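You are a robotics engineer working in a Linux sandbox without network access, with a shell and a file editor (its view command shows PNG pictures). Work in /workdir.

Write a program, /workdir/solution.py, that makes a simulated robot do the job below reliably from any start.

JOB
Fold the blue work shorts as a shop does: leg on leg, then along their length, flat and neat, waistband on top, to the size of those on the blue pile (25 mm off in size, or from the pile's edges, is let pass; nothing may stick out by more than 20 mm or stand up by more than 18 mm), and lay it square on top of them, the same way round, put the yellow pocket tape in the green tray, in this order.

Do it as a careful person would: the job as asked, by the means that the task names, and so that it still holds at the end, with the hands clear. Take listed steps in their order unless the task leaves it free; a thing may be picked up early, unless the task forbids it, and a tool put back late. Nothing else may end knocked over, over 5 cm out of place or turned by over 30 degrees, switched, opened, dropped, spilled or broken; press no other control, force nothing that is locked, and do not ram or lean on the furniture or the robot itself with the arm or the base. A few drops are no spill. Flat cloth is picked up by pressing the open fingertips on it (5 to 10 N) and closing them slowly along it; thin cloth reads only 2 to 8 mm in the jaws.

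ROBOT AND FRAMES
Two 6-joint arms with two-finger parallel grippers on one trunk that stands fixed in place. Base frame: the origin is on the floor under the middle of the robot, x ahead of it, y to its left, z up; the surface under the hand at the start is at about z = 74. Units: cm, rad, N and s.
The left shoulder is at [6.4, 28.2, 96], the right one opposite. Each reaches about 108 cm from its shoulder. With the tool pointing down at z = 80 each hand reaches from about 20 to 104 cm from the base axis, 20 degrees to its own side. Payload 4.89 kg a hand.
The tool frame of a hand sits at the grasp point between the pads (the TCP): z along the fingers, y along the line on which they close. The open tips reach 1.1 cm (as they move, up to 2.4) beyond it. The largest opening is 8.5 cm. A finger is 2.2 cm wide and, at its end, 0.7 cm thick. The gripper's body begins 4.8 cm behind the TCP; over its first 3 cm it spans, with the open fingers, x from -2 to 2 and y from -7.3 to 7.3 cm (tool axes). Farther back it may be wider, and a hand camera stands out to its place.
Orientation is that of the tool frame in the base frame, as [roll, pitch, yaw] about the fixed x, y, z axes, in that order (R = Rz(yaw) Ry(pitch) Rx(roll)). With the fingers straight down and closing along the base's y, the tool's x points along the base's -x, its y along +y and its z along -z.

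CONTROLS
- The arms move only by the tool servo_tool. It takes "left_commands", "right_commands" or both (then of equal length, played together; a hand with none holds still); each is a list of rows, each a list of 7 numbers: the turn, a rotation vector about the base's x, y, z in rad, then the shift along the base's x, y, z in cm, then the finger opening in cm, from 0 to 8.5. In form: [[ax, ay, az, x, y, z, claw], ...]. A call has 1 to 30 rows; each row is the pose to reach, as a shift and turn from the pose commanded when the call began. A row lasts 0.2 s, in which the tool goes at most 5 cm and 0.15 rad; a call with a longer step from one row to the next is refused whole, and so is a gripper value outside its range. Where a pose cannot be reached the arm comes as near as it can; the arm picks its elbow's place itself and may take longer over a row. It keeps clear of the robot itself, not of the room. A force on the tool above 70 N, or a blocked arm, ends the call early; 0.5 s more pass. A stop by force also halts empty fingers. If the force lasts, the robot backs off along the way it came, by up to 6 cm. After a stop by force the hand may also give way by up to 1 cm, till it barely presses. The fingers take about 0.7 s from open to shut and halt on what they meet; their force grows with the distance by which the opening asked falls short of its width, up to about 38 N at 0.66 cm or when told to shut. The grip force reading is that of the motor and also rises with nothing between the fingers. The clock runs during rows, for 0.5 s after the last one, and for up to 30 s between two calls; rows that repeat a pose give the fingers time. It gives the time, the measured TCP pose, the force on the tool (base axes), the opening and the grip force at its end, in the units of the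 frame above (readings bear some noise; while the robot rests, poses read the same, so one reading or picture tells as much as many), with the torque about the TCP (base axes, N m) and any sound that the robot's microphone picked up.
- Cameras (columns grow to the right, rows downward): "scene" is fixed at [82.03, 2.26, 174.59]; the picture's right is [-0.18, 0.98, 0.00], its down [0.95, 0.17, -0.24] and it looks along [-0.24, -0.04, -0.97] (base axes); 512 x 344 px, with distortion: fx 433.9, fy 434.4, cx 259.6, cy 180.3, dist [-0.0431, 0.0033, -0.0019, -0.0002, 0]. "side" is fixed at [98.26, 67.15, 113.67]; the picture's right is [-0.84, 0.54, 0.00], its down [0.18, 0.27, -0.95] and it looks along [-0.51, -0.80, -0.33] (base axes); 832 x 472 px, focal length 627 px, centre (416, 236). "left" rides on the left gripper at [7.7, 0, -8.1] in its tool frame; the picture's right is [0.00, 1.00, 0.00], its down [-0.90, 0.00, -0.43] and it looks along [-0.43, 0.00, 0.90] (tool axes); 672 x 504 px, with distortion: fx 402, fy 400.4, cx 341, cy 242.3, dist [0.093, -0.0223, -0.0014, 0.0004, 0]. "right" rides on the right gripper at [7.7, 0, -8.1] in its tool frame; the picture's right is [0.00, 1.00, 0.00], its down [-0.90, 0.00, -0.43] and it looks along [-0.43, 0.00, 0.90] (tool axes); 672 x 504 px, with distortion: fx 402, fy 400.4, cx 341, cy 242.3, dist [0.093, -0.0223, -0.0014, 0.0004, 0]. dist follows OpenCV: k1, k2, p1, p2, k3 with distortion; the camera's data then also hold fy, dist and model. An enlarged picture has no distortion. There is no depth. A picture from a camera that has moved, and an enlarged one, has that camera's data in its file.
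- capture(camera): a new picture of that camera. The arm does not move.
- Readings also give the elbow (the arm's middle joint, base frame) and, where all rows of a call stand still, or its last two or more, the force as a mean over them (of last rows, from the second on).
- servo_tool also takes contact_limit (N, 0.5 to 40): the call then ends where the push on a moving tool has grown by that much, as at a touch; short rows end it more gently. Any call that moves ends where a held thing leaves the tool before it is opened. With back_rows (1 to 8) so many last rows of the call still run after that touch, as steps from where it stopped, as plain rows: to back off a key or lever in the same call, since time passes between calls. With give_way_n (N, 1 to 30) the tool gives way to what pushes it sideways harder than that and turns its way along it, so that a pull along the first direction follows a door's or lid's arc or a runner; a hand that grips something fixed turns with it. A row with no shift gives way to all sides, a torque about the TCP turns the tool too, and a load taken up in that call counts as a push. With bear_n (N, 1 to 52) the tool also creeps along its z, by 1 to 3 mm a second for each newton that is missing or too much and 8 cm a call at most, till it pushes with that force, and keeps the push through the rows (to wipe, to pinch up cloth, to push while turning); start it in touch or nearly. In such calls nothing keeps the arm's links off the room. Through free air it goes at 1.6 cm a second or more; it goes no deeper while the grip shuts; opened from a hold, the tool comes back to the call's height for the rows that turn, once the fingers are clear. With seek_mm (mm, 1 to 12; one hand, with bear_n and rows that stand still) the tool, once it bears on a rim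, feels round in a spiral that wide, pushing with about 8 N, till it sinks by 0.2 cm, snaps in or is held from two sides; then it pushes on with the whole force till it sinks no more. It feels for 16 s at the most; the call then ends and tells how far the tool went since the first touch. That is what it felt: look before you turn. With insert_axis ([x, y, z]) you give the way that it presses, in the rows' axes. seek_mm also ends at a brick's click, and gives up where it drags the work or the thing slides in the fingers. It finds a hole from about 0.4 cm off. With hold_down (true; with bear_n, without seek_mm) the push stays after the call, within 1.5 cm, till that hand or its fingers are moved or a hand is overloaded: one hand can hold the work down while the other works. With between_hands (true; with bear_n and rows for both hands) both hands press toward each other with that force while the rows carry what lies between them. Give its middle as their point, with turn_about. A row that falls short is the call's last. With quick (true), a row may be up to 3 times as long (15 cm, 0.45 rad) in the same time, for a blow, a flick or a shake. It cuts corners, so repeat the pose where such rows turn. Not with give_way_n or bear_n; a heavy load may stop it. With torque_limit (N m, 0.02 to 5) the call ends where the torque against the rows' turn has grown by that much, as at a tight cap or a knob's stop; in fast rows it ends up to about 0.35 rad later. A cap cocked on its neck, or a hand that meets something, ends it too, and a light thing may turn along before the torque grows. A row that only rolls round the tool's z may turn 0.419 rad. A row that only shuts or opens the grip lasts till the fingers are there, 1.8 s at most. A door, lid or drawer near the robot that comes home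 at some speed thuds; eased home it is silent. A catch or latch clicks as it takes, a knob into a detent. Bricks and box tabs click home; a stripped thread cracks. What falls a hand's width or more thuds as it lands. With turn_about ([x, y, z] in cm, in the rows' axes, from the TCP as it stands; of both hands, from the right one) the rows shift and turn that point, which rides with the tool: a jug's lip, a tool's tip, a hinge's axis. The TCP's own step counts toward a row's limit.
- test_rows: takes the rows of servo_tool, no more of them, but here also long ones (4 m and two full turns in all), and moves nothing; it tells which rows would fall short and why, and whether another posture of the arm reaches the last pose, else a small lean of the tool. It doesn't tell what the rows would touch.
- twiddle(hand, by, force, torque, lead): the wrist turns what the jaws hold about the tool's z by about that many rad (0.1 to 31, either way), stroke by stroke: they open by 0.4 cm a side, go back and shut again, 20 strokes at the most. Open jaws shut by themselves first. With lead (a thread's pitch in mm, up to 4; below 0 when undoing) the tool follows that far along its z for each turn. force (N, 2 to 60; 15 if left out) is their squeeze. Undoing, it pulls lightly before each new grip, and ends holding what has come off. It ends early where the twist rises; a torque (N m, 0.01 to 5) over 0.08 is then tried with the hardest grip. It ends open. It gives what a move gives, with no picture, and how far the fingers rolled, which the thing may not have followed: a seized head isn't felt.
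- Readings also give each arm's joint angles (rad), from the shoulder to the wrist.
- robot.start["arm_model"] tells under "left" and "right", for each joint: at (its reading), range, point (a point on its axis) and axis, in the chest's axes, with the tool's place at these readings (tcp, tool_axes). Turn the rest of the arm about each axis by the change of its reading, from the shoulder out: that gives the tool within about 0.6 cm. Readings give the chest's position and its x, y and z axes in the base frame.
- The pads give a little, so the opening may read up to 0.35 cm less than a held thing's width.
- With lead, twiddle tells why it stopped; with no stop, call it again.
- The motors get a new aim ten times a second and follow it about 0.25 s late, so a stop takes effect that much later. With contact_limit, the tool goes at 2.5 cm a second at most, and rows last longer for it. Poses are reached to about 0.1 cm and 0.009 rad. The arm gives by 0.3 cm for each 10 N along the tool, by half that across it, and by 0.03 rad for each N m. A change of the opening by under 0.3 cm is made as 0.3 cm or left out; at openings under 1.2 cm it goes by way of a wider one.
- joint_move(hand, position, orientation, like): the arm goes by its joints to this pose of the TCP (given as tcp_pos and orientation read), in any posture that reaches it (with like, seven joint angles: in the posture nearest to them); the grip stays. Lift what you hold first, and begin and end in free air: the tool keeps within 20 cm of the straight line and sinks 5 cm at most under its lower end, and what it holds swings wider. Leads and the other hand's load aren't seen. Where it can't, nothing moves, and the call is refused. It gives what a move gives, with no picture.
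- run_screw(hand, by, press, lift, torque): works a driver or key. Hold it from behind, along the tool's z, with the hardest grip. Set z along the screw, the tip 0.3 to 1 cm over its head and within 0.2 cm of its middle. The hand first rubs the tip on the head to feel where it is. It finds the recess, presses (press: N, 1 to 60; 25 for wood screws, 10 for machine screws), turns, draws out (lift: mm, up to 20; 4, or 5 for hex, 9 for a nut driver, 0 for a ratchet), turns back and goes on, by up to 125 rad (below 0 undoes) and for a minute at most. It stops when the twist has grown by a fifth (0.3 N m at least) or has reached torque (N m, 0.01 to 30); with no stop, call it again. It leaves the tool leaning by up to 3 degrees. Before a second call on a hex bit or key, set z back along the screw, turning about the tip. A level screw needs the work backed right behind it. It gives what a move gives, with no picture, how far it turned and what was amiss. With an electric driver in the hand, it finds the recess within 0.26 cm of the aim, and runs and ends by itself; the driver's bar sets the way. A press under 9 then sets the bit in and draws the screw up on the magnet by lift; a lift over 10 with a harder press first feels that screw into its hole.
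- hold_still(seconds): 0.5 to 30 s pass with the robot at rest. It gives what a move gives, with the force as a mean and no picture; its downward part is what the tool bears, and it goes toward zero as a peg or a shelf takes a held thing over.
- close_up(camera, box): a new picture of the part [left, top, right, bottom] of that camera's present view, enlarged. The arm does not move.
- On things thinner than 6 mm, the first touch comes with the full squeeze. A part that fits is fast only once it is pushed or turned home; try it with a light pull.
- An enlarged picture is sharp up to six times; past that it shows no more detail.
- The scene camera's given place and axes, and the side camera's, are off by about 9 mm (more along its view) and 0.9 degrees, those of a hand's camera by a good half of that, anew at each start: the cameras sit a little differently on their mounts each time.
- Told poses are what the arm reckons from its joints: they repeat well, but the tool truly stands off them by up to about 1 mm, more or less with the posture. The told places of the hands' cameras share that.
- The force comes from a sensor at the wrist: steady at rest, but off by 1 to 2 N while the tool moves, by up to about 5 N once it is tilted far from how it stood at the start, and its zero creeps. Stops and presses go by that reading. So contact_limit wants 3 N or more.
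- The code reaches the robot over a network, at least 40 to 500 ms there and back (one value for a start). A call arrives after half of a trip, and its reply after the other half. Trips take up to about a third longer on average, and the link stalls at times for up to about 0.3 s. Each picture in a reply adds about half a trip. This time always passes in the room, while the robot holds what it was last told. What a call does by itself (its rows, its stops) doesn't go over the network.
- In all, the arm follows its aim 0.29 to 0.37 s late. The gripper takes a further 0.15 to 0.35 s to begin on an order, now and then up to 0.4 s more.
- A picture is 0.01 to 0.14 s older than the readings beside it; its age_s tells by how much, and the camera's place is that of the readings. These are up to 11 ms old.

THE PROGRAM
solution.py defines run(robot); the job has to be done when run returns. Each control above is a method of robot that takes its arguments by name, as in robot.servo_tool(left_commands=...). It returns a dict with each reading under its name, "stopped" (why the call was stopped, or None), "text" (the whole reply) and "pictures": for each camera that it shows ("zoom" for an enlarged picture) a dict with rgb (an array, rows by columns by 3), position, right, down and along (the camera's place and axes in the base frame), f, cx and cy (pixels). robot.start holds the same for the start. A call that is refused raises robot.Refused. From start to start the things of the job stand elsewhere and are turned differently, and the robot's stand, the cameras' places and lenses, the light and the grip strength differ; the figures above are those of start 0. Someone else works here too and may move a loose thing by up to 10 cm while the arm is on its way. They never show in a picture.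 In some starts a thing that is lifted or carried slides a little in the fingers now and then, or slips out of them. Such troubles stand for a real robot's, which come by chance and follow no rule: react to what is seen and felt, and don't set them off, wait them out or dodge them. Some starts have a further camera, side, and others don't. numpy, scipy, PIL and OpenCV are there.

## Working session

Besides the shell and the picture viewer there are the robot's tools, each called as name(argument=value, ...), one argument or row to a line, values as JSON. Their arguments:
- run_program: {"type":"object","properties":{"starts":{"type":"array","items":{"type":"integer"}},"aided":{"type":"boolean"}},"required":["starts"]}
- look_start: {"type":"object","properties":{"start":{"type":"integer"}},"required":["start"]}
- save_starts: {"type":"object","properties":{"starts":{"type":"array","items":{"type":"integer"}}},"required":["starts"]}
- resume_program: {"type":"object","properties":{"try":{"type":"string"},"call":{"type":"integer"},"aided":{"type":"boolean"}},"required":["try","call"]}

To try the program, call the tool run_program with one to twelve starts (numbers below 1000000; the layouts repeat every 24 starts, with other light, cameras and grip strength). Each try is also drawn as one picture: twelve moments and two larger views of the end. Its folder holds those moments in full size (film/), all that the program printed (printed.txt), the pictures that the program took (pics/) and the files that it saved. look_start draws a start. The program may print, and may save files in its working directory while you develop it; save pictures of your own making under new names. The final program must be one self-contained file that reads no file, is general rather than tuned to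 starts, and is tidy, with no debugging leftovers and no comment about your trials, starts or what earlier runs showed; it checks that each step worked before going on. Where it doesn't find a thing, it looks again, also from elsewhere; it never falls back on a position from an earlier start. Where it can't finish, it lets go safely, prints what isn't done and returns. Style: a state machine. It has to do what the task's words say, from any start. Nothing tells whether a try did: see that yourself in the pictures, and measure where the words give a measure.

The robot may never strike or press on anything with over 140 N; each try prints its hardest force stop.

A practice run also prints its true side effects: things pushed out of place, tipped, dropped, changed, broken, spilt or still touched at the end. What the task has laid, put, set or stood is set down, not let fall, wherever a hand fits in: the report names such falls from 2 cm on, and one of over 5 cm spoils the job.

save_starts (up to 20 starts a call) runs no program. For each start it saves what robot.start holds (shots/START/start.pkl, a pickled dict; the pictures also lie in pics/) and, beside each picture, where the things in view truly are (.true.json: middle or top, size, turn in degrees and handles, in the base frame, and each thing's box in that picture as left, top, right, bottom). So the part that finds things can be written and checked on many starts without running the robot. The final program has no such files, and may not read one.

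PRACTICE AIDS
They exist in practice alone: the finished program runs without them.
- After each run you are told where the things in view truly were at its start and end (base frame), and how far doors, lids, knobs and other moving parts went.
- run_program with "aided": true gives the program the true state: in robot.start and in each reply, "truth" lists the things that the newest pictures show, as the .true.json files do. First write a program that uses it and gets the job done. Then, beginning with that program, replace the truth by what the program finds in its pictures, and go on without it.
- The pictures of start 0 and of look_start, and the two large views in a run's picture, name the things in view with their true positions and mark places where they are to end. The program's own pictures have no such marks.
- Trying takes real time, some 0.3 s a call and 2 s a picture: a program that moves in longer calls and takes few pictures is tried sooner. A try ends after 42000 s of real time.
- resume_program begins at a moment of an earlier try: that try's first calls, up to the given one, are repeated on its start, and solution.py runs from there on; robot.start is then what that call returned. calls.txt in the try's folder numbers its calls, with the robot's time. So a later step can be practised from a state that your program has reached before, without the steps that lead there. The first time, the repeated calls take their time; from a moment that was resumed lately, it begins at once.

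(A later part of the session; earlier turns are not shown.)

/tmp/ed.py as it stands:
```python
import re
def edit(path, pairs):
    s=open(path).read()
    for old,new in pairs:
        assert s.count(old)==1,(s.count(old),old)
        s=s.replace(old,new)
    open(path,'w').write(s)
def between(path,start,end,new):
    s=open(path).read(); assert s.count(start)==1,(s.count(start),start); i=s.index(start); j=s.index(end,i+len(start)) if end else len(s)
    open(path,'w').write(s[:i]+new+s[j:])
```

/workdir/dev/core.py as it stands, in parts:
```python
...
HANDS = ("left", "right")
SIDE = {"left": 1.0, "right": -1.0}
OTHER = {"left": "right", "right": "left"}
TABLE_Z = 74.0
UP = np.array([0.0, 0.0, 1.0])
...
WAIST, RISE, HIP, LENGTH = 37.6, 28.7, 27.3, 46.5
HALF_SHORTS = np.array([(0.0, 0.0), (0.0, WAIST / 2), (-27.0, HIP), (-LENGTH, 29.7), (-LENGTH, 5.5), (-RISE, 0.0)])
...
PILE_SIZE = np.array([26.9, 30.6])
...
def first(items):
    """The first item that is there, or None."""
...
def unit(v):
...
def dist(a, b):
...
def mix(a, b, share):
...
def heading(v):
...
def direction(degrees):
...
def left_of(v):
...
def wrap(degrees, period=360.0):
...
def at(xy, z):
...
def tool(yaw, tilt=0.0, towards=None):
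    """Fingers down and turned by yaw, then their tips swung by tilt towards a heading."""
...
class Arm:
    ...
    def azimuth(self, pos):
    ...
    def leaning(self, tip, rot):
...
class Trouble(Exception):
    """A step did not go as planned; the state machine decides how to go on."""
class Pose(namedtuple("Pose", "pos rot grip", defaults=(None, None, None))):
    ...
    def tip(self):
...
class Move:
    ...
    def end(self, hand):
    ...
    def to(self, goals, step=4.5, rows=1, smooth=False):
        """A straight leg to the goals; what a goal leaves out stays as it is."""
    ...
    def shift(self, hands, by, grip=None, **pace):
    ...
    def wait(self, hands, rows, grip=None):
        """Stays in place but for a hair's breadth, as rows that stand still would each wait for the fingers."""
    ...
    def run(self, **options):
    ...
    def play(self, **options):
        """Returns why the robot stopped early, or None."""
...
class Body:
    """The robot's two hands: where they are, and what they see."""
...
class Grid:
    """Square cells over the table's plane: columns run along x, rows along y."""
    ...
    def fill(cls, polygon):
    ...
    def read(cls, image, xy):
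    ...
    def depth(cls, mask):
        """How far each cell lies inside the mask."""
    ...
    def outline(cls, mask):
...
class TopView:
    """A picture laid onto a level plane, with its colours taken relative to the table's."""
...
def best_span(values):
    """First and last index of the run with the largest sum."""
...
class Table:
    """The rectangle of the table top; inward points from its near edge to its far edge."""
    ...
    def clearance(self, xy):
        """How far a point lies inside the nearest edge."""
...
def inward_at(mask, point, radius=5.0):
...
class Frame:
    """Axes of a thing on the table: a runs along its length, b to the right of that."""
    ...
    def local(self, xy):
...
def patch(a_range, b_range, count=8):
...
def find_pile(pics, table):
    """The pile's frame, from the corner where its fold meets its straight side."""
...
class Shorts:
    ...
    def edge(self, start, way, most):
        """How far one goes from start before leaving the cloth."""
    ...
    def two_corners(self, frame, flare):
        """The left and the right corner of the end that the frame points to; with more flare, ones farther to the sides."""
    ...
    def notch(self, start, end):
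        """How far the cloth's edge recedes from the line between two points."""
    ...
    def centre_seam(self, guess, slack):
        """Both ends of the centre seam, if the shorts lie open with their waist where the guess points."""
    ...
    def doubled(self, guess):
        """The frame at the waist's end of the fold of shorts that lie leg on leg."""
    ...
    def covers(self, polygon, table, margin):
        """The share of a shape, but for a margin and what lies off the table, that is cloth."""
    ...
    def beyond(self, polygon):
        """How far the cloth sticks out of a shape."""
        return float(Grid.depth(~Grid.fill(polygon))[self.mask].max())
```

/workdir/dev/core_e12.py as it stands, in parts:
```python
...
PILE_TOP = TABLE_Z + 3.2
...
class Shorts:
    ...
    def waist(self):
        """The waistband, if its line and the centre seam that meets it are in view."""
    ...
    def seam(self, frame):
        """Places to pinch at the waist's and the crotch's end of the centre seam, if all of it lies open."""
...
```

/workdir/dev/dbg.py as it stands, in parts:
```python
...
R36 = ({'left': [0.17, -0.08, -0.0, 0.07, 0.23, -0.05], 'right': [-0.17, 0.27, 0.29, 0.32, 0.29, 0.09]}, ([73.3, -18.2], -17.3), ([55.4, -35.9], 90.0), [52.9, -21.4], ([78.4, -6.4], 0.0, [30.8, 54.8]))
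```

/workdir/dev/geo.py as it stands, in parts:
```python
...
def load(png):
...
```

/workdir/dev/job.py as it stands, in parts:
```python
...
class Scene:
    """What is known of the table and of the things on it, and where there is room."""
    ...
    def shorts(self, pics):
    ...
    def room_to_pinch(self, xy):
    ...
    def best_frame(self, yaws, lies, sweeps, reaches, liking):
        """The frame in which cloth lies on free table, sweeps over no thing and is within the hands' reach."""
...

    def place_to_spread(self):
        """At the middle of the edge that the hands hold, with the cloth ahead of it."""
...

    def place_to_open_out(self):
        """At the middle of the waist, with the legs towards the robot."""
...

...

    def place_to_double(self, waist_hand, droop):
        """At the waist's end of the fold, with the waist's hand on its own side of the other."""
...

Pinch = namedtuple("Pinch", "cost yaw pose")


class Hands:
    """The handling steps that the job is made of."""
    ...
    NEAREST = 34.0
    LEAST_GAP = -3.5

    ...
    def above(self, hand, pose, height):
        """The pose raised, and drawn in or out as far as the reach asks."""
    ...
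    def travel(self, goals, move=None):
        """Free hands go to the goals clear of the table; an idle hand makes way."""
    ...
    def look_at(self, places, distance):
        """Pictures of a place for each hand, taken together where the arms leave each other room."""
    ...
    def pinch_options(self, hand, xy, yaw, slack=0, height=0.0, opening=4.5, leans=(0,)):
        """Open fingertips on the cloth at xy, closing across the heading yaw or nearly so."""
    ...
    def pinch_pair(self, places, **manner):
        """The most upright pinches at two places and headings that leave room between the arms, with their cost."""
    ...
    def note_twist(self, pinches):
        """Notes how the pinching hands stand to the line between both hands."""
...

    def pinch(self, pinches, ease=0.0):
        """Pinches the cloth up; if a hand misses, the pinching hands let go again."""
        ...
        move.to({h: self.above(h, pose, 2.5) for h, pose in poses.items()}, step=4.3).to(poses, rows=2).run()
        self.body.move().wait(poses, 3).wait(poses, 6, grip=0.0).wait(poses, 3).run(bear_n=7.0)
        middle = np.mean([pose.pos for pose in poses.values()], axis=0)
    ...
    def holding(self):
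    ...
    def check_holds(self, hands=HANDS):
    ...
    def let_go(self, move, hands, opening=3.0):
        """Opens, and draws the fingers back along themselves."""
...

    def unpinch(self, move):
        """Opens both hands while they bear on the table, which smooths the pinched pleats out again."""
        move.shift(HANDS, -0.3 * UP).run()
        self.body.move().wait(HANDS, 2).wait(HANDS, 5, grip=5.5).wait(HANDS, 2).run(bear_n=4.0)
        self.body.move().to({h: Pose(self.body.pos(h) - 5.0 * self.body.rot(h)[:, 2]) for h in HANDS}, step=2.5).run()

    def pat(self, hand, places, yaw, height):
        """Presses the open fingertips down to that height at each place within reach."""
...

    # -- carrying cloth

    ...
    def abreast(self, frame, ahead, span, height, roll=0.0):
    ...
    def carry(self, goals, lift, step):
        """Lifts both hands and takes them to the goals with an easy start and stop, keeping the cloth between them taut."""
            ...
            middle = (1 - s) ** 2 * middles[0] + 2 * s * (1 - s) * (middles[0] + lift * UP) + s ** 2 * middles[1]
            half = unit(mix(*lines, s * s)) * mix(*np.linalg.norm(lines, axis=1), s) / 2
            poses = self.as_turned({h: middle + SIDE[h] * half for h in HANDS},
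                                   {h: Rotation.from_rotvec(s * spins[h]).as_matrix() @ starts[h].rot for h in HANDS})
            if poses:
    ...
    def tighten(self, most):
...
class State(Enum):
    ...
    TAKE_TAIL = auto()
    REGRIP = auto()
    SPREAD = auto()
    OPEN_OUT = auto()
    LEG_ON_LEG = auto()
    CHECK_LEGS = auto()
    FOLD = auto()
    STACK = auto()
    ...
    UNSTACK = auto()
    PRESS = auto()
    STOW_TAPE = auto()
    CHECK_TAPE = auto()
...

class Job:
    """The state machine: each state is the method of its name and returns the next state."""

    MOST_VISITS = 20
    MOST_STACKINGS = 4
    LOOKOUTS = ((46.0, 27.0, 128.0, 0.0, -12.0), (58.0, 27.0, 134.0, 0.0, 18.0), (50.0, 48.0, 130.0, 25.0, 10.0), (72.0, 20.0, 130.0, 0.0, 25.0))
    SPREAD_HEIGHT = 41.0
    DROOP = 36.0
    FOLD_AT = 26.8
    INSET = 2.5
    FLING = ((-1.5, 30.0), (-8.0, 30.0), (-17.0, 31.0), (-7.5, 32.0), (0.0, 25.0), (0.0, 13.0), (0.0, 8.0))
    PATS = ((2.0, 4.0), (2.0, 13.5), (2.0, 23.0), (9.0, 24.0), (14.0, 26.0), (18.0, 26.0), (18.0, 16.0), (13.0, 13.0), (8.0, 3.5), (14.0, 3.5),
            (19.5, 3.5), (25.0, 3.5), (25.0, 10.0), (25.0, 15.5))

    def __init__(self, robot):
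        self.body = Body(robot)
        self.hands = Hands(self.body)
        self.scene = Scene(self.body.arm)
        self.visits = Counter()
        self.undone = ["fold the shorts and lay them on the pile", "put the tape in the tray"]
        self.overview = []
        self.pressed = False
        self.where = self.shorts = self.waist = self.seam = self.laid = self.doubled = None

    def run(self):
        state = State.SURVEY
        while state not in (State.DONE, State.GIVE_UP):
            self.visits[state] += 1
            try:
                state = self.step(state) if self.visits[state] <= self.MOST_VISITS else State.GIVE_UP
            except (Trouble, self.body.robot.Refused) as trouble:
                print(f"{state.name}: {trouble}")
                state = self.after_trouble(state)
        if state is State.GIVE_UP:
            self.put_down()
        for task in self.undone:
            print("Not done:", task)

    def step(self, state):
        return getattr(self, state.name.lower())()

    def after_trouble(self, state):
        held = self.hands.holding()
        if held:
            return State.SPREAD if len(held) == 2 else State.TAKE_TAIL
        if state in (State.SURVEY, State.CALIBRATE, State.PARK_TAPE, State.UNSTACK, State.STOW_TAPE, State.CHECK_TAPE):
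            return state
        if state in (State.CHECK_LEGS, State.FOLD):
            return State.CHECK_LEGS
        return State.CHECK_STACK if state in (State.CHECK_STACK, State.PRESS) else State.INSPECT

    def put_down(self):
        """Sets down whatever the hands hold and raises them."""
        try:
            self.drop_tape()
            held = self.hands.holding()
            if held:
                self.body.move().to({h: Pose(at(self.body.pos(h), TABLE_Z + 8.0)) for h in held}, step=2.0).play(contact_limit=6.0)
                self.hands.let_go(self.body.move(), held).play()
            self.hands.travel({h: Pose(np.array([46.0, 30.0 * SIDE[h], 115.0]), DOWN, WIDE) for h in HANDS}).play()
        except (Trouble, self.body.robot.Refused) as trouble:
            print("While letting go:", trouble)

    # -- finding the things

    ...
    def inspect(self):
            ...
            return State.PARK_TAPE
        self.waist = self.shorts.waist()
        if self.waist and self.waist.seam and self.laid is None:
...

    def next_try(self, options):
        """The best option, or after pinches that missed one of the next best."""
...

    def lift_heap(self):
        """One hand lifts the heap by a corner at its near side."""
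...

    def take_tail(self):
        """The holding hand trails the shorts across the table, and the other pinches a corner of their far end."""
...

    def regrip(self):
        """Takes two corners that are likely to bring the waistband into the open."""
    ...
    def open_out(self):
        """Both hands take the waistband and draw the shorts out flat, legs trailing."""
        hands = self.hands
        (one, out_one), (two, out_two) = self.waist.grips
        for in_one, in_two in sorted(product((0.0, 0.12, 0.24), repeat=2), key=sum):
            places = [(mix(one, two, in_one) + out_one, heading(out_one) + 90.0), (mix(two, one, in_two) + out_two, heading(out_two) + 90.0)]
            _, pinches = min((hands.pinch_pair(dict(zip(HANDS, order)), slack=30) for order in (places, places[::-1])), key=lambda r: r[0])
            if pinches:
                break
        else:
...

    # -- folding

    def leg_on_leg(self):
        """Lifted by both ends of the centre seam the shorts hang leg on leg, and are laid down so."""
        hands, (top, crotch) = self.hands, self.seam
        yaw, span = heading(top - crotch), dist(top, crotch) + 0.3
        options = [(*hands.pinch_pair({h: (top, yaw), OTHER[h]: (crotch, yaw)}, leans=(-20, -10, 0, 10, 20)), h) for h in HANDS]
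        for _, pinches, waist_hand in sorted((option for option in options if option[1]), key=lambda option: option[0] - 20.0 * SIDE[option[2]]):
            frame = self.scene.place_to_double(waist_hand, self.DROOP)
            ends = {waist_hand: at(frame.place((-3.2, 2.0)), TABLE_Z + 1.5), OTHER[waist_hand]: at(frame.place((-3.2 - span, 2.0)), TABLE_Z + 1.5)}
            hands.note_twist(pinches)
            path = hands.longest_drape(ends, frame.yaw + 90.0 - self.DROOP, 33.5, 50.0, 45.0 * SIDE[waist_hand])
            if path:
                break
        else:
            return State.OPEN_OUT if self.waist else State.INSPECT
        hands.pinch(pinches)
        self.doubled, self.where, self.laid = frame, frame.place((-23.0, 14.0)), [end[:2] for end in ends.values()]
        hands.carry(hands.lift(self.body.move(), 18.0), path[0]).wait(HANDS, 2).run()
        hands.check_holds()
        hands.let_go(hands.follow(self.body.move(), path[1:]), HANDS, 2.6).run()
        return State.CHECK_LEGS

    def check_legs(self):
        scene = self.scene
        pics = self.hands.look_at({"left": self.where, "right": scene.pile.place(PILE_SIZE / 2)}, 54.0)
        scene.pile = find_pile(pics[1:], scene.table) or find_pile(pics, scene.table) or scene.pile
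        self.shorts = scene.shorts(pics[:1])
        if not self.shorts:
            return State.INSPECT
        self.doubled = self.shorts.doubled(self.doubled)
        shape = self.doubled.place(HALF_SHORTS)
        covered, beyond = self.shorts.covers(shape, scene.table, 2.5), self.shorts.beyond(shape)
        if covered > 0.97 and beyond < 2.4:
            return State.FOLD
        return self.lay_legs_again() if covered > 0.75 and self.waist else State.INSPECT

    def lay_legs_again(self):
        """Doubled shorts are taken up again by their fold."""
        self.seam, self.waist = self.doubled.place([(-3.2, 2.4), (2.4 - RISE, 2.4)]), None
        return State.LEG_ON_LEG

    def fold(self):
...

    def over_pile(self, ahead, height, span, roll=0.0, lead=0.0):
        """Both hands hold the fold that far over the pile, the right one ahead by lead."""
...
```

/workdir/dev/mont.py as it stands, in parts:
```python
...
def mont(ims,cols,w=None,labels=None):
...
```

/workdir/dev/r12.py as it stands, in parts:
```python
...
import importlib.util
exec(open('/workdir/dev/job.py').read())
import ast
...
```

```bash
cd /workdir/dev; cat > /tmp/e3.py <<'E'
exec(open('/tmp/ed.py').read())
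C='/workdir/dev/core.py'; J='/workdir/dev/job.py'
edit(J,[("unit(mix(*lines, s * s))","unit(mix(*lines, s ** 2))"),("{h: Rotation.from_rotvec(s * spins[h]).as_matrix() @ starts[h].rot for h in HANDS})","{h: Rotation.from_rotvec(s ** 2 * spins[h]).as_matrix() @ starts[h].rot for h in HANDS})"),
("LEAST_GAP = -3.5","LEAST_GAP = -3.0"),
("    def pinch(self, pinches, ease=0.0):","    def pinch(self, pinches, ease=0.0, rows=6):"),
(".wait(poses, 3).wait(poses, 6, grip=0.0).wait(poses, 3).run(bear_n=7.0)",".wait(poses, 3).wait(poses, rows, grip=0.0).wait(poses, 4).run(bear_n=7.0)"),
("    PRESS = auto()\n",""),
('''Pinch = namedtuple("Pinch", "cost yaw pose")
''','''Pinch = namedtuple("Pinch", "cost yaw pose")
'''),
])
between(J,"    def place_to_spread(self):","    def place_to_open_out(self):",'''    def place_to_spread(self, span=56.0):
        """At the middle of the edge that the hands hold, with the cloth ahead of it."""
        shape = patch((0.0, 37.0), (-1.0, 1.0), 9)
        shape[:, 1] *= np.interp(shape[:, 0], (0.0, 15.0, 37.0), (span / 2 + 2.0, 30.0, 22.0))
        ends = [(h, (ahead, -half * SIDE[h]), limit, 3.0) for h in HANDS for ahead, half, limit in ((0.0, span / 2, 95.0), (35.0, 14.0, 100.0))]
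        return self.best_frame(self.table.yaw + np.arange(-15.0, 46.0, 7.5), [(shape, 150.0), (patch((-1.5, 0.0), (-25.0, 25.0), 2), 60.0)],
                               shape, ends, lambda o, yaw: 0.05 * (abs(yaw) + np.abs(o[:, 1])) + 0.3 * np.maximum(44.0 - o[:, 0], 0.0))

''')
between(J,"    def pat(self, hand, places, yaw, height):","    # -- carrying cloth",'''    def feel(self, hand, xy, height):
        """Presses the shut fingertips on what lies at about that height; returns the height at which they rest."""
        pose = self.arm[hand].leaning(at(xy, height), tool(self.arm[hand].azimuth(xy)))
        if not pose:
            raise Trouble("that place is out of reach")
        self.travel({hand: self.above(hand, pose._replace(grip=0.0), 8.0)}).to({hand: self.above(hand, pose, 1.5)}, step=3.0).run()
        self.body.move().wait([hand], 7).run(bear_n=6.0)
        found = self.tips()[hand][2]
        self.body.move().to({hand: self.above(hand, pose, 8.0)}).run()
        return found

''')
between(J,"    MOST_VISITS = 20","    def run(self):",'''    MOST_VISITS = 20
    MOST_STACKINGS = 4
    LOOKOUTS = ((46.0, 27.0, 128.0, 0.0, -12.0), (58.0, 27.0, 134.0, 0.0, 18.0), (50.0, 48.0, 130.0, 25.0, 10.0), (72.0, 20.0, 130.0, 0.0, 25.0))
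    SPREAD_HEIGHT = 41.0
    DROOP = 36.0
    SEAM_SHIFT = 0.8
    FOLD_AT = 26.8
    INSET = 2.5
    SWINGS = (((-1.0, 30.0), (-6.0, 30.0), (-13.0, 30.0), (-6.0, 31.0), (0.0, 29.0), (0.0, 19.0), (0.0, 9.0)),
              ((-1.5, 31.0), (-8.0, 31.0), (-17.0, 31.5), (-7.5, 33.0), (0.0, 31.0), (0.0, 20.0), (0.0, 8.0)),
              ((-1.5, 32.0), (-8.0, 32.0), (-17.0, 33.0), (-7.5, 34.0), (0.0, 27.0), (0.0, 15.0), (0.0, 8.0)))

    def __init__(self, robot):
        self.body = Body(robot)
        self.hands = Hands(self.body)
        self.scene = Scene(self.body.arm)
        self.visits = Counter()
        self.undone = ["fold the shorts and lay them on the pile", "put the tape in the tray"]
        self.overview = []
        self.troubles = self.swings = 0
        self.where = self.shorts = self.lay = self.seam = self.doubled = self.single_layer = None

''')
between(J,"    def run(self):","    def put_down(self):",'''    def run(self):
        state = State.SURVEY
        while state not in (State.DONE, State.GIVE_UP):
            self.visits[state] += 1
            try:
                state = self.step(state) if self.visits[state] <= self.MOST_VISITS else State.GIVE_UP
                self.troubles = 0
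            except (Trouble, self.body.robot.Refused) as trouble:
                print(f"{state.name}: {trouble}")
                self.troubles += 1
                state = self.after_trouble(state)
        if state is State.GIVE_UP:
            self.put_down()
        for task in self.undone:
            print("Not done:", task)

    def step(self, state):
        return getattr(self, state.name.lower())()

    def after_trouble(self, state):
        held = self.hands.holding()
        if len(held) == 2:
            if self.troubles > 2:
                return State.FREE_A_HAND
            return state if state in (State.LAY_DOUBLED, State.STACK) else State.SPREAD
        if held:
            return State.TAKE_TAIL
        if state in (State.SURVEY, State.CALIBRATE, State.PARK_TAPE, State.CHECK_STACK, State.UNSTACK, State.STOW_TAPE, State.CHECK_TAPE):
            return state
        return State.CHECK_LEGS if state in (State.CHECK_LEGS, State.FOLD) else State.INSPECT

    def free_a_hand(self):
        """Where the two hands cannot go on together, the one nearer to the robot lets go."""
        tips = self.hands.tips()
        hand = min(HANDS, key=lambda h: tips[h][0])
        self.body.move().wait([hand], 5, grip=4.0).run()
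        self.body.move().shift([hand], np.array([-8.0, 8.0 * SIDE[hand], 4.0]), step=2.0).play()
        return State.TAKE_TAIL

''')
edit(J,[("    REGRIP = auto()\n","    FREE_A_HAND = auto()\n    REGRIP = auto()\n"),("    LEG_ON_LEG = auto()\n","    LEG_ON_LEG = auto()\n    LAY_DOUBLED = auto()\n"),
('''class Job:
''','''Lay = namedtuple("Lay", "frame ends by_waist")
Lay.__doc__ = "How the hands last laid the shorts down: the frame points from the two ends they held to the free end."


class Job:
''')])
between(J,"        self.waist = self.shorts.waist()","    def next_try(",'''        if not self.lay or self.shorts.area < 900.0:
            return State.LIFT_HEAP
        if self.lay.by_waist:
            self.seam = self.shorts.centre_seam(Frame(self.lay.frame.origin, self.lay.frame.yaw + 180.0), 0.4 * (self.visits[State.OPEN_OUT] - 1))
            return State.LEG_ON_LEG if self.seam else State.REGRIP
        return State.OPEN_OUT if self.waist_lies_free() else State.REGRIP

    def waist_lies_free(self):
        """Whether the shorts were held by their legs, with the waist spread out at the free end."""
        corners = self.shorts.two_corners(self.lay.frame, 0.5)
        width = dist(*corners)
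        straight = width > WAIST - 4.5 and self.shorts.notch(*corners) < 0.6
        return dist(*self.lay.ends) > WAIST + 3.0 and WAIST - 11.5 < width < WAIST + 2.5 and (straight or self.shorts.notch(*self.lay.ends) > 2.0)

''')
between(J,"    def lift_heap(self):","    def take_tail(self):",'''    def pinch(self, pinches, **manner):
        self.hands.pinch(pinches, **manner)
        self.lay = self.single_layer = None

    def lift_heap(self):
        """One hand lifts the heap by a corner at its near side, or badly doubled shorts where one half sticks out."""
        mask, inward = self.shorts.mask, self.scene.table.inward
        places = [(tip + 3.0 * way, way) for tip, way, angle in sorted(corners(mask, 5.0), key=lambda c: c[2] + 3.0 * c[0] @ inward)]
        places.append((Grid.XY.reshape(-1, 2)[np.argmax(Grid.depth(mask))], inward))
        if self.single_layer is not None:
            way = inward_at(mask, self.single_layer)
            places.insert(0, (self.single_layer + 1.5 * way, way))
        options = [{hand: pinch} for xy, way in places if self.scene.room_to_pinch(xy) for hand in HANDS if hand == "left" or xy[1] < -20.0
                   for pinch in self.hands.pinch_options(hand, xy, heading(way), 45)[:1]]
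        if not options:
            return State.UNSTACK
        self.pinch(self.next_try(options))
        return State.TAKE_TAIL

''')
between(J,"    def regrip(self):","    # -- folding",'''    def corner_pinches(self, tips, most_inset):
        """Pinches for both hands as near to two corners as room and reach allow, or None."""
        def place(hand, tip):
            way = inward_at(self.shorts.mask, tip)
            spots = filter(self.scene.room_to_pinch, (tip + inset * way for inset in np.arange(3.0 + self.hands.misses % 3, most_inset + 0.1)))
            return first((xy, heading(way)) for xy in spots if self.hands.pinch_options(hand, xy, heading(way), 45))

        options = []
        for order in (tips, tips[::-1]):
            places, askew = {h: place(h, tip) for h, tip in zip(HANDS, order)}, abs(wrap(heading(order[0] - order[1]) - 90.0))
            if all(places.values()) and askew < 100.0:
                cost, pinches = self.hands.pinch_pair(places, slack=45)
                options.append((cost + askew, pinches))
        return min(options, key=lambda option: option[0], default=(0.0, None))[1]

    def regrip(self):
        """Takes the two corners that are most likely the outer ends of the hems."""
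        shorts, (frame, ends, _) = self.shorts, self.lay
        outermost = [shorts.farthest(-SIDE[h] * frame.b) for h in HANDS]
        apex = shorts.farthest(frame.a)
        pairs = [[apex, corner] for corner in sorted(outermost, key=lambda corner: -dist(corner, apex))]
        if dist(*ends) < WAIST + 3.0:
            pairs.insert(0, shorts.two_corners(frame, 0.8))
        elif shorts.notch(*ends) > 2.3:
            pairs.insert(0, outermost)
        pinches = first(self.corner_pinches(pair, 10.0) for pair in pairs if dist(*pair) > 25.0)
        if not pinches or self.visits[State.REGRIP] % 5 == 0:
            return State.LIFT_HEAP
        self.pinch(pinches, ease=1.0)
        return State.SPREAD

    def spread(self):
        """Both hands stretch the shorts, swing them out and draw them back onto the table."""
        hands, height, table, frame = self.hands, self.SPREAD_HEIGHT, self.scene.table, self.scene.place_to_spread()
        self.where = frame.place((16.0, 0.0))

        def farthest(span):
            return first(ahead for ahead in np.arange(height + 5.0, -20.0, -1.0) if hands.abreast(frame, ahead + 2.0, span, height)
                         and (frame.place((ahead, 0.0)) - table.middle) @ table.inward < table.half[0] - 4.0) or 0.0

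        hands.carry(hands.abreast(frame, farthest(68.0) - 22.0, min(hands.span(), 58.0), height, 25.0), 10.0, 8.0).run()
        span = hands.tighten(70.0) - 1.5
        frame = self.scene.place_to_spread(span)
        move = hands.follow(self.body.move(), [hands.abreast(frame, farthest(span), span, height, 25.0)], 7.5)
        hands.follow(move, [hands.abreast(frame, 3.0, span, 3.1)], 5.5)
        hands.follow(move, [hands.abreast(frame, 0.0, span, 1.2)], 2.0).run()
        hands.check_holds()
        self.lay = Lay(frame, [tip[:2] for tip in hands.tips().values()], False)
        hands.let_go(self.body.move(), HANDS, 4.0).run()
        return State.INSPECT

    def open_out(self):
        """Both hands take the waist's corners and draw the shorts out flat, legs trailing."""
        hands = self.hands
        pinches = self.corner_pinches(self.shorts.two_corners(self.lay.frame, 0.5), 5.0)
        if not pinches:
            return State.REGRIP
        self.pinch(pinches, ease=1.3)
        frame = self.scene.place_to_open_out()
        self.where = frame.place((-22.0, 0.0))

        def path(span):
            return hands.longest_drape({h: at(frame.place((0.0, -SIDE[h] * span / 2)), TABLE_Z + 0.7) for h in HANDS}, frame.yaw, LENGTH - 2.5, 61.0)

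        hands.carry(first(path(min(hands.span(), 29.0)) or []), 20.0, 7.0).run()
        hands.follow(self.body.move(), path(hands.tighten(WAIST + 2.0) - 0.8)).run()
        hands.check_holds()
        self.lay = Lay(Frame(frame.origin, frame.yaw + 180.0), [tip[:2] for tip in hands.tips().values()], True)
        hands.unpinch()
        return State.INSPECT

''')
edit(J,[('''    def unpinch(self, move):''','''    def unpinch(self):'''),("        move.shift(HANDS, -0.3 * UP).run()\n","")])
between(J,"    def leg_on_leg(self):","    def over_pile(",'''    def leg_on_leg(self):
        """Lifted by both ends of the centre seam, the shorts hang leg on leg."""
        hands, (top, crotch) = self.hands, self.seam
        yaw, span = heading(top - crotch), dist(top, crotch) + 0.3
        top, crotch = Frame(top, yaw).place([(-1.7, self.SEAM_SHIFT), (3.2 - dist(top, crotch), self.SEAM_SHIFT)])
        span = dist(top, crotch) + 0.3
        options = [(*hands.pinch_pair({h: (top, yaw), OTHER[h]: (crotch, yaw)}, leans=(-20, -10, 0, 10, 20)), h) for h in HANDS]
        for _, pinches, waist_hand in sorted((option for option in options if option[1]), key=lambda option: option[0] - 20.0 * SIDE[option[2]]):
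            frame = self.scene.place_to_double(waist_hand, self.DROOP)
            ends = {waist_hand: at(frame.place((-3.2, 2.0)), TABLE_Z + 1.5), OTHER[waist_hand]: at(frame.place((-3.2 - span, 2.0)), TABLE_Z + 1.5)}
            hands.note_twist(pinches)
            path = hands.longest_drape(ends, frame.yaw + 90.0 - self.DROOP, 33.5, 50.0, 45.0 * SIDE[waist_hand])
            if path:
                self.pinch(pinches, rows=10)
                self.doubled, self.where, self.drape = frame, frame.place((-23.0, 14.0)), path
                return State.LAY_DOUBLED
        return State.REGRIP if self.lay else State.LIFT_HEAP

    def lay_doubled(self):
        hands = self.hands
        hands.carry(self.drape[0], 32.0, 6.0).wait(HANDS, 3).run()
        hands.check_holds()
        hands.follow(self.body.move(), self.drape[1:]).run()
        hands.check_holds()
        hands.let_go(self.body.move(), HANDS, 2.6).run()
        return State.CHECK_LEGS

    def check_legs(self):
        scene = self.scene
        pics = self.hands.look_at({"left": self.where, "right": scene.pile.place(PILE_SIZE / 2)}, 54.0)
        scene.pile = find_pile(pics[1:], scene.table) or find_pile(pics, scene.table) or scene.pile
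        self.shorts = scene.shorts(pics[:1])
        if not self.shorts:
            return State.INSPECT
        self.doubled = self.shorts.doubled(self.doubled)
        shape = self.doubled.place(HALF_SHORTS)
        covered, (beyond, where) = self.shorts.covers(shape, scene.table, 2.5), self.shorts.beyond(shape)
        if covered > 0.97 and beyond < 2.6 + 0.2 * self.visits[State.LEG_ON_LEG]:
            return State.FOLD
        self.single_layer = where if beyond > 2.5 else None
        return self.lay_legs_again() if covered > 0.75 else State.INSPECT

    def lay_legs_again(self):
        """Doubled shorts are taken up by their fold once more; after that they are opened out anew."""
        if not self.seam:
            return State.INSPECT
        self.seam = None
        return State.LEG_ON_LEG

    def fold(self):
        """Lifted by both ends of the line across them, the doubled shorts hang folded along their length."""
        frame = self.doubled
        width = 10.0 + self.shorts.edge(frame.place((-self.FOLD_AT, 10.0)), frame.b, 25.0)
        _, pinches = self.hands.pinch_pair({h: (frame.place((-self.FOLD_AT, b)), frame.yaw + 90.0) for h, b in zip(HANDS, (self.INSET, width - self.INSET))},
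                                           height=0.3, opening=6.0, leans=(-20, -10, 0, 10, 20))
        if not pinches:
            return self.lay_legs_again()
        self.pinch(pinches, rows=10)
        return State.STACK

''')
edit(J,[('''        hands, (top, crotch) = self.hands, self.seam
        yaw, span = heading(top - crotch), dist(top, crotch) + 0.3
        top, crotch = Frame(top, yaw).place([(-1.7, self.SEAM_SHIFT), (3.2 - dist(top, crotch), self.SEAM_SHIFT)])
        span = dist(top, crotch) + 0.3
''','''        hands = self.hands
        if self.seam:
            top, crotch = Frame(self.seam[0], heading(self.seam[0] - self.seam[1])).place([(-1.7, self.SEAM_SHIFT), (3.2 - dist(*self.seam), self.SEAM_SHIFT)])
        else:
            top, crotch = self.doubled.place([(-2.5, 2.4), (3.2 - RISE, 2.4)])
        yaw, span = heading(top - crotch), dist(top, crotch) + 0.3
'''),("self.seam = self.doubled = self.single_layer = None","self.seam = self.drape = self.doubled = self.single_layer = None")])
edit(C,[('''        """How far the cloth sticks out of a shape."""
        return float(Grid.depth(~Grid.fill(polygon))[self.mask].max())''','''        """How far the cloth sticks out of a shape, and where."""
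        out = Grid.read(Grid.depth(~Grid.fill(polygon)), self.outline)
        return float(out.max()), self.outline[np.argmax(out)]''')])
E
python3 /tmp/e3.py; grep -n "SEAM\b\|BAND\|HIP\b" core.py job.py | cut -c1-200; for f in 012_start36 013_start36; do ls ../runs/$f | head -50 | tr '\n' ' '; done
```

```text
core.py:24:WAIST, RISE, HIP, LENGTH = 37.6, 28.7, 27.3, 46.5
core.py:25:HALF_SHORTS = np.array([(0.0, 0.0), (0.0, WAIST / 2), (-27.0, HIP), (-LENGTH, 29.7), (-LENGTH, 5.5), (-RISE, 0.0)])
job.py:99:                               [(waist_hand, (0.0, 0.0), 100.0, 3.0), (OTHER[waist_hand], (-SEAM, 2.0), 97.0, 3.0), ("right", (-27.0, 25.0), 94.0, 3.0)], liking)
calls.txt cap002.pkl cap003.pkl cap004.pkl cap006.pkl cap020.pkl cap026.pkl cap028.pkl cap029.pkl cap032.pkl cap033.pkl cap036.pkl cap037.pkl cap040.pkl cap041.pkl cap044.pkl cap045.pkl cap048.pkl cap049.pkl cap052.pkl cap053.pkl cap055.pkl cap058.pkl cap059.pkl cap060.pkl cap077.pkl cap078.pkl cap079.pkl film film.png log.txt pics printed.txt solution.py film film.png log.txt pics printed.txt solution.py 
```

```bash
cd /workdir/dev; cat > s7.py <<'E'
from r12 import *
exec(open('dbg.py').read().split('R36 = ')[1].split('\n')[0].join(['R36=','']))
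sc=Scene(ARM); sc.pile=Frame(*R36[1]); t=sc.table=Table.__new__(Table); t.middle,t.yaw,t.half=np.array(R36[4][0]),R36[4][1],np.array(R36[4][2]); t.inward=direction(t.yaw); t.across=left_of(t.inward); t.mask=t.clearance(Grid.XY)>0
def far_edge(pic,pile,table):
    view=TopView(pic,PILE_TOP,table.mask); ahead=np.arange(18.0,46.0,0.25)
    lanes=pile.place(np.dstack(np.meshgrid(ahead,np.arange(4.0,14.1,1.0))))
    cloth=Grid.read(view.cloth(),lanes)
    return np.array([ahead[best_span(l-0.5)[1]-1] for l in cloth]),Grid.read(view.seen,lanes).mean()
ims=[]
for f in caps('012_start36'):
    p=cap(f)
    if p['camera']!='scene': continue
    tr=[t for t in p['truth'] if 'own_corners' in t][0]
    print(f[-7:-4],*far_edge(p,sc.pile,sc.table),'C',sc.pile.local(tr['neck'][:2]))
    ims.append(zoom(p,sc.pile.place((20,13)),(24,24),77.2,9,2.5))
cv2.imwrite('/tmp/a.png',mont(ims,4,432))
E
python3 s7.py; python3 - <<'E'
import pickle,numpy as np
for n in range(24):
    s=pickle.load(open(f'/workdir/shots/{n}/start.pkl','rb'))['pictures']; p=s['scene']; print(n,np.round(p['position']),np.round(p['along'],2),round(p['f']),p['rgb'].shape[:2],end=' | ')
E
```

```text
029 [45.8 45.8 45.8 33.5 33.5 33.8 33.8 33.8 33.8 33.8 34. ] 0.8238636363636364 C [33.5 -1.5]
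033 [45.8 45.8 45.8 45.8 30.8 30.8 30.8 30.8 31.  31.  31.2] 0.8319805194805194 C [29.3 -1.7]
037 [45.8 45.8 45.8 45.8 45.8 45.8 45.8 45.8 36.8 36.5 36.2] 0.8319805194805194 C [36.5 -1.1]
041 [45.8 45.8 45.8 33.8 34.2 34.2 34.2 34.2 34.5 34.5 33.8] 0.8319805194805194 C [33.6 -2.3]
045 [45.8 45.8 45.8 45.8 33.8 34.  34.  34.  34.2 34.  34.2] 0.799512987012987 C [34.1 -1.6]
049 [28.2 28.2 28.2 28.2 28.  28.2 28.  28.  28.  28.  28.2] 1.0 C [23.1 -0.3]
053 [45.8 45.8 45.8 45.8 45.8 45.8 45.8 45.8 37.  36.8 36.8] 0.8238636363636364 C [36.3 -1.2]
0 [ 82.   2. 175.] [-0.24 -0.04 -0.97] 434 (344, 512) | 1 [ 64. -19. 180.] [ 0.03  0.14 -0.99] 296 (344, 512) | 2 [105.   4. 178.] [-0.4   0.11 -0.91] 376 (344, 512) | 3 [ 36.  -2. 179.] [ 0.22  0.01 -0.98] 420 (344, 512) | 4 [ 77.  11. 181.] [-0.18  0.01 -0.98] 406 (344, 512) | 5 [ 44. -14. 177.] [ 0.12  0.12 -0.99] 334 (344, 512) | 6 [ 23.  -7. 179.] [ 0.2   0.16 -0.97] 341 (344, 512) | 7 [ 31.   0. 179.] [ 0.25 -0.   -0.97] 303 (344, 512) | 8 [ 89.  19. 181.] [-0.31 -0.11 -0.94] 290 (344, 512) | 9 [ 42. -13. 179.] [ 0.13  0.12 -0.98] 326 (344, 512) | 10 [ 33.  -5. 174.] [ 0.2  -0.11 -0.97] 364 (344, 512) | 11 [ 25. -10. 177.] [ 0.11  0.05 -0.99] 345 (344, 512) | 12 [ 40.   4. 181.] [ 0.1  -0.06 -0.99] 398 (344, 512) | 13 [ 31. -21. 172.] [ 0.28  0.11 -0.95] 346 (344, 512) | 14 [ 68. -12. 179.] [ 0.    0.24 -0.97] 301 (344, 512) | 15 [ 66.  11. 211.] [-0.03 -0.15 -0.99] 455 (344, 512) | 16 [ 85.   4. 181.] [-0.25 -0.04 -0.97] 396 (344, 512) | 17 [ 76.  15. 173.] [-0.31 -0.17 -0.93] 368 (344, 512) | 18 [ 86.  17. 176.] [-0.32 -0.11 -0.94] 368 (344, 512) | 19 [ 44.  -4. 181.] [ 0.1   0.01 -0.99] 406 (344, 512) | 20 [ 86. -11. 173.] [-0.28  0.16 -0.95] 411 (344, 512) | 21 [ 18.  -1. 177.] [ 0.21 -0.05 -0.98] 379 (344, 512) | 22 [ 82.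   4. 174.] [-0.27 -0.01 -0.96] 428 (344, 512) | 23 [ 63.   6. 177.] [-0.01 -0.15 -0.99] 300 (344, 512) | 
```

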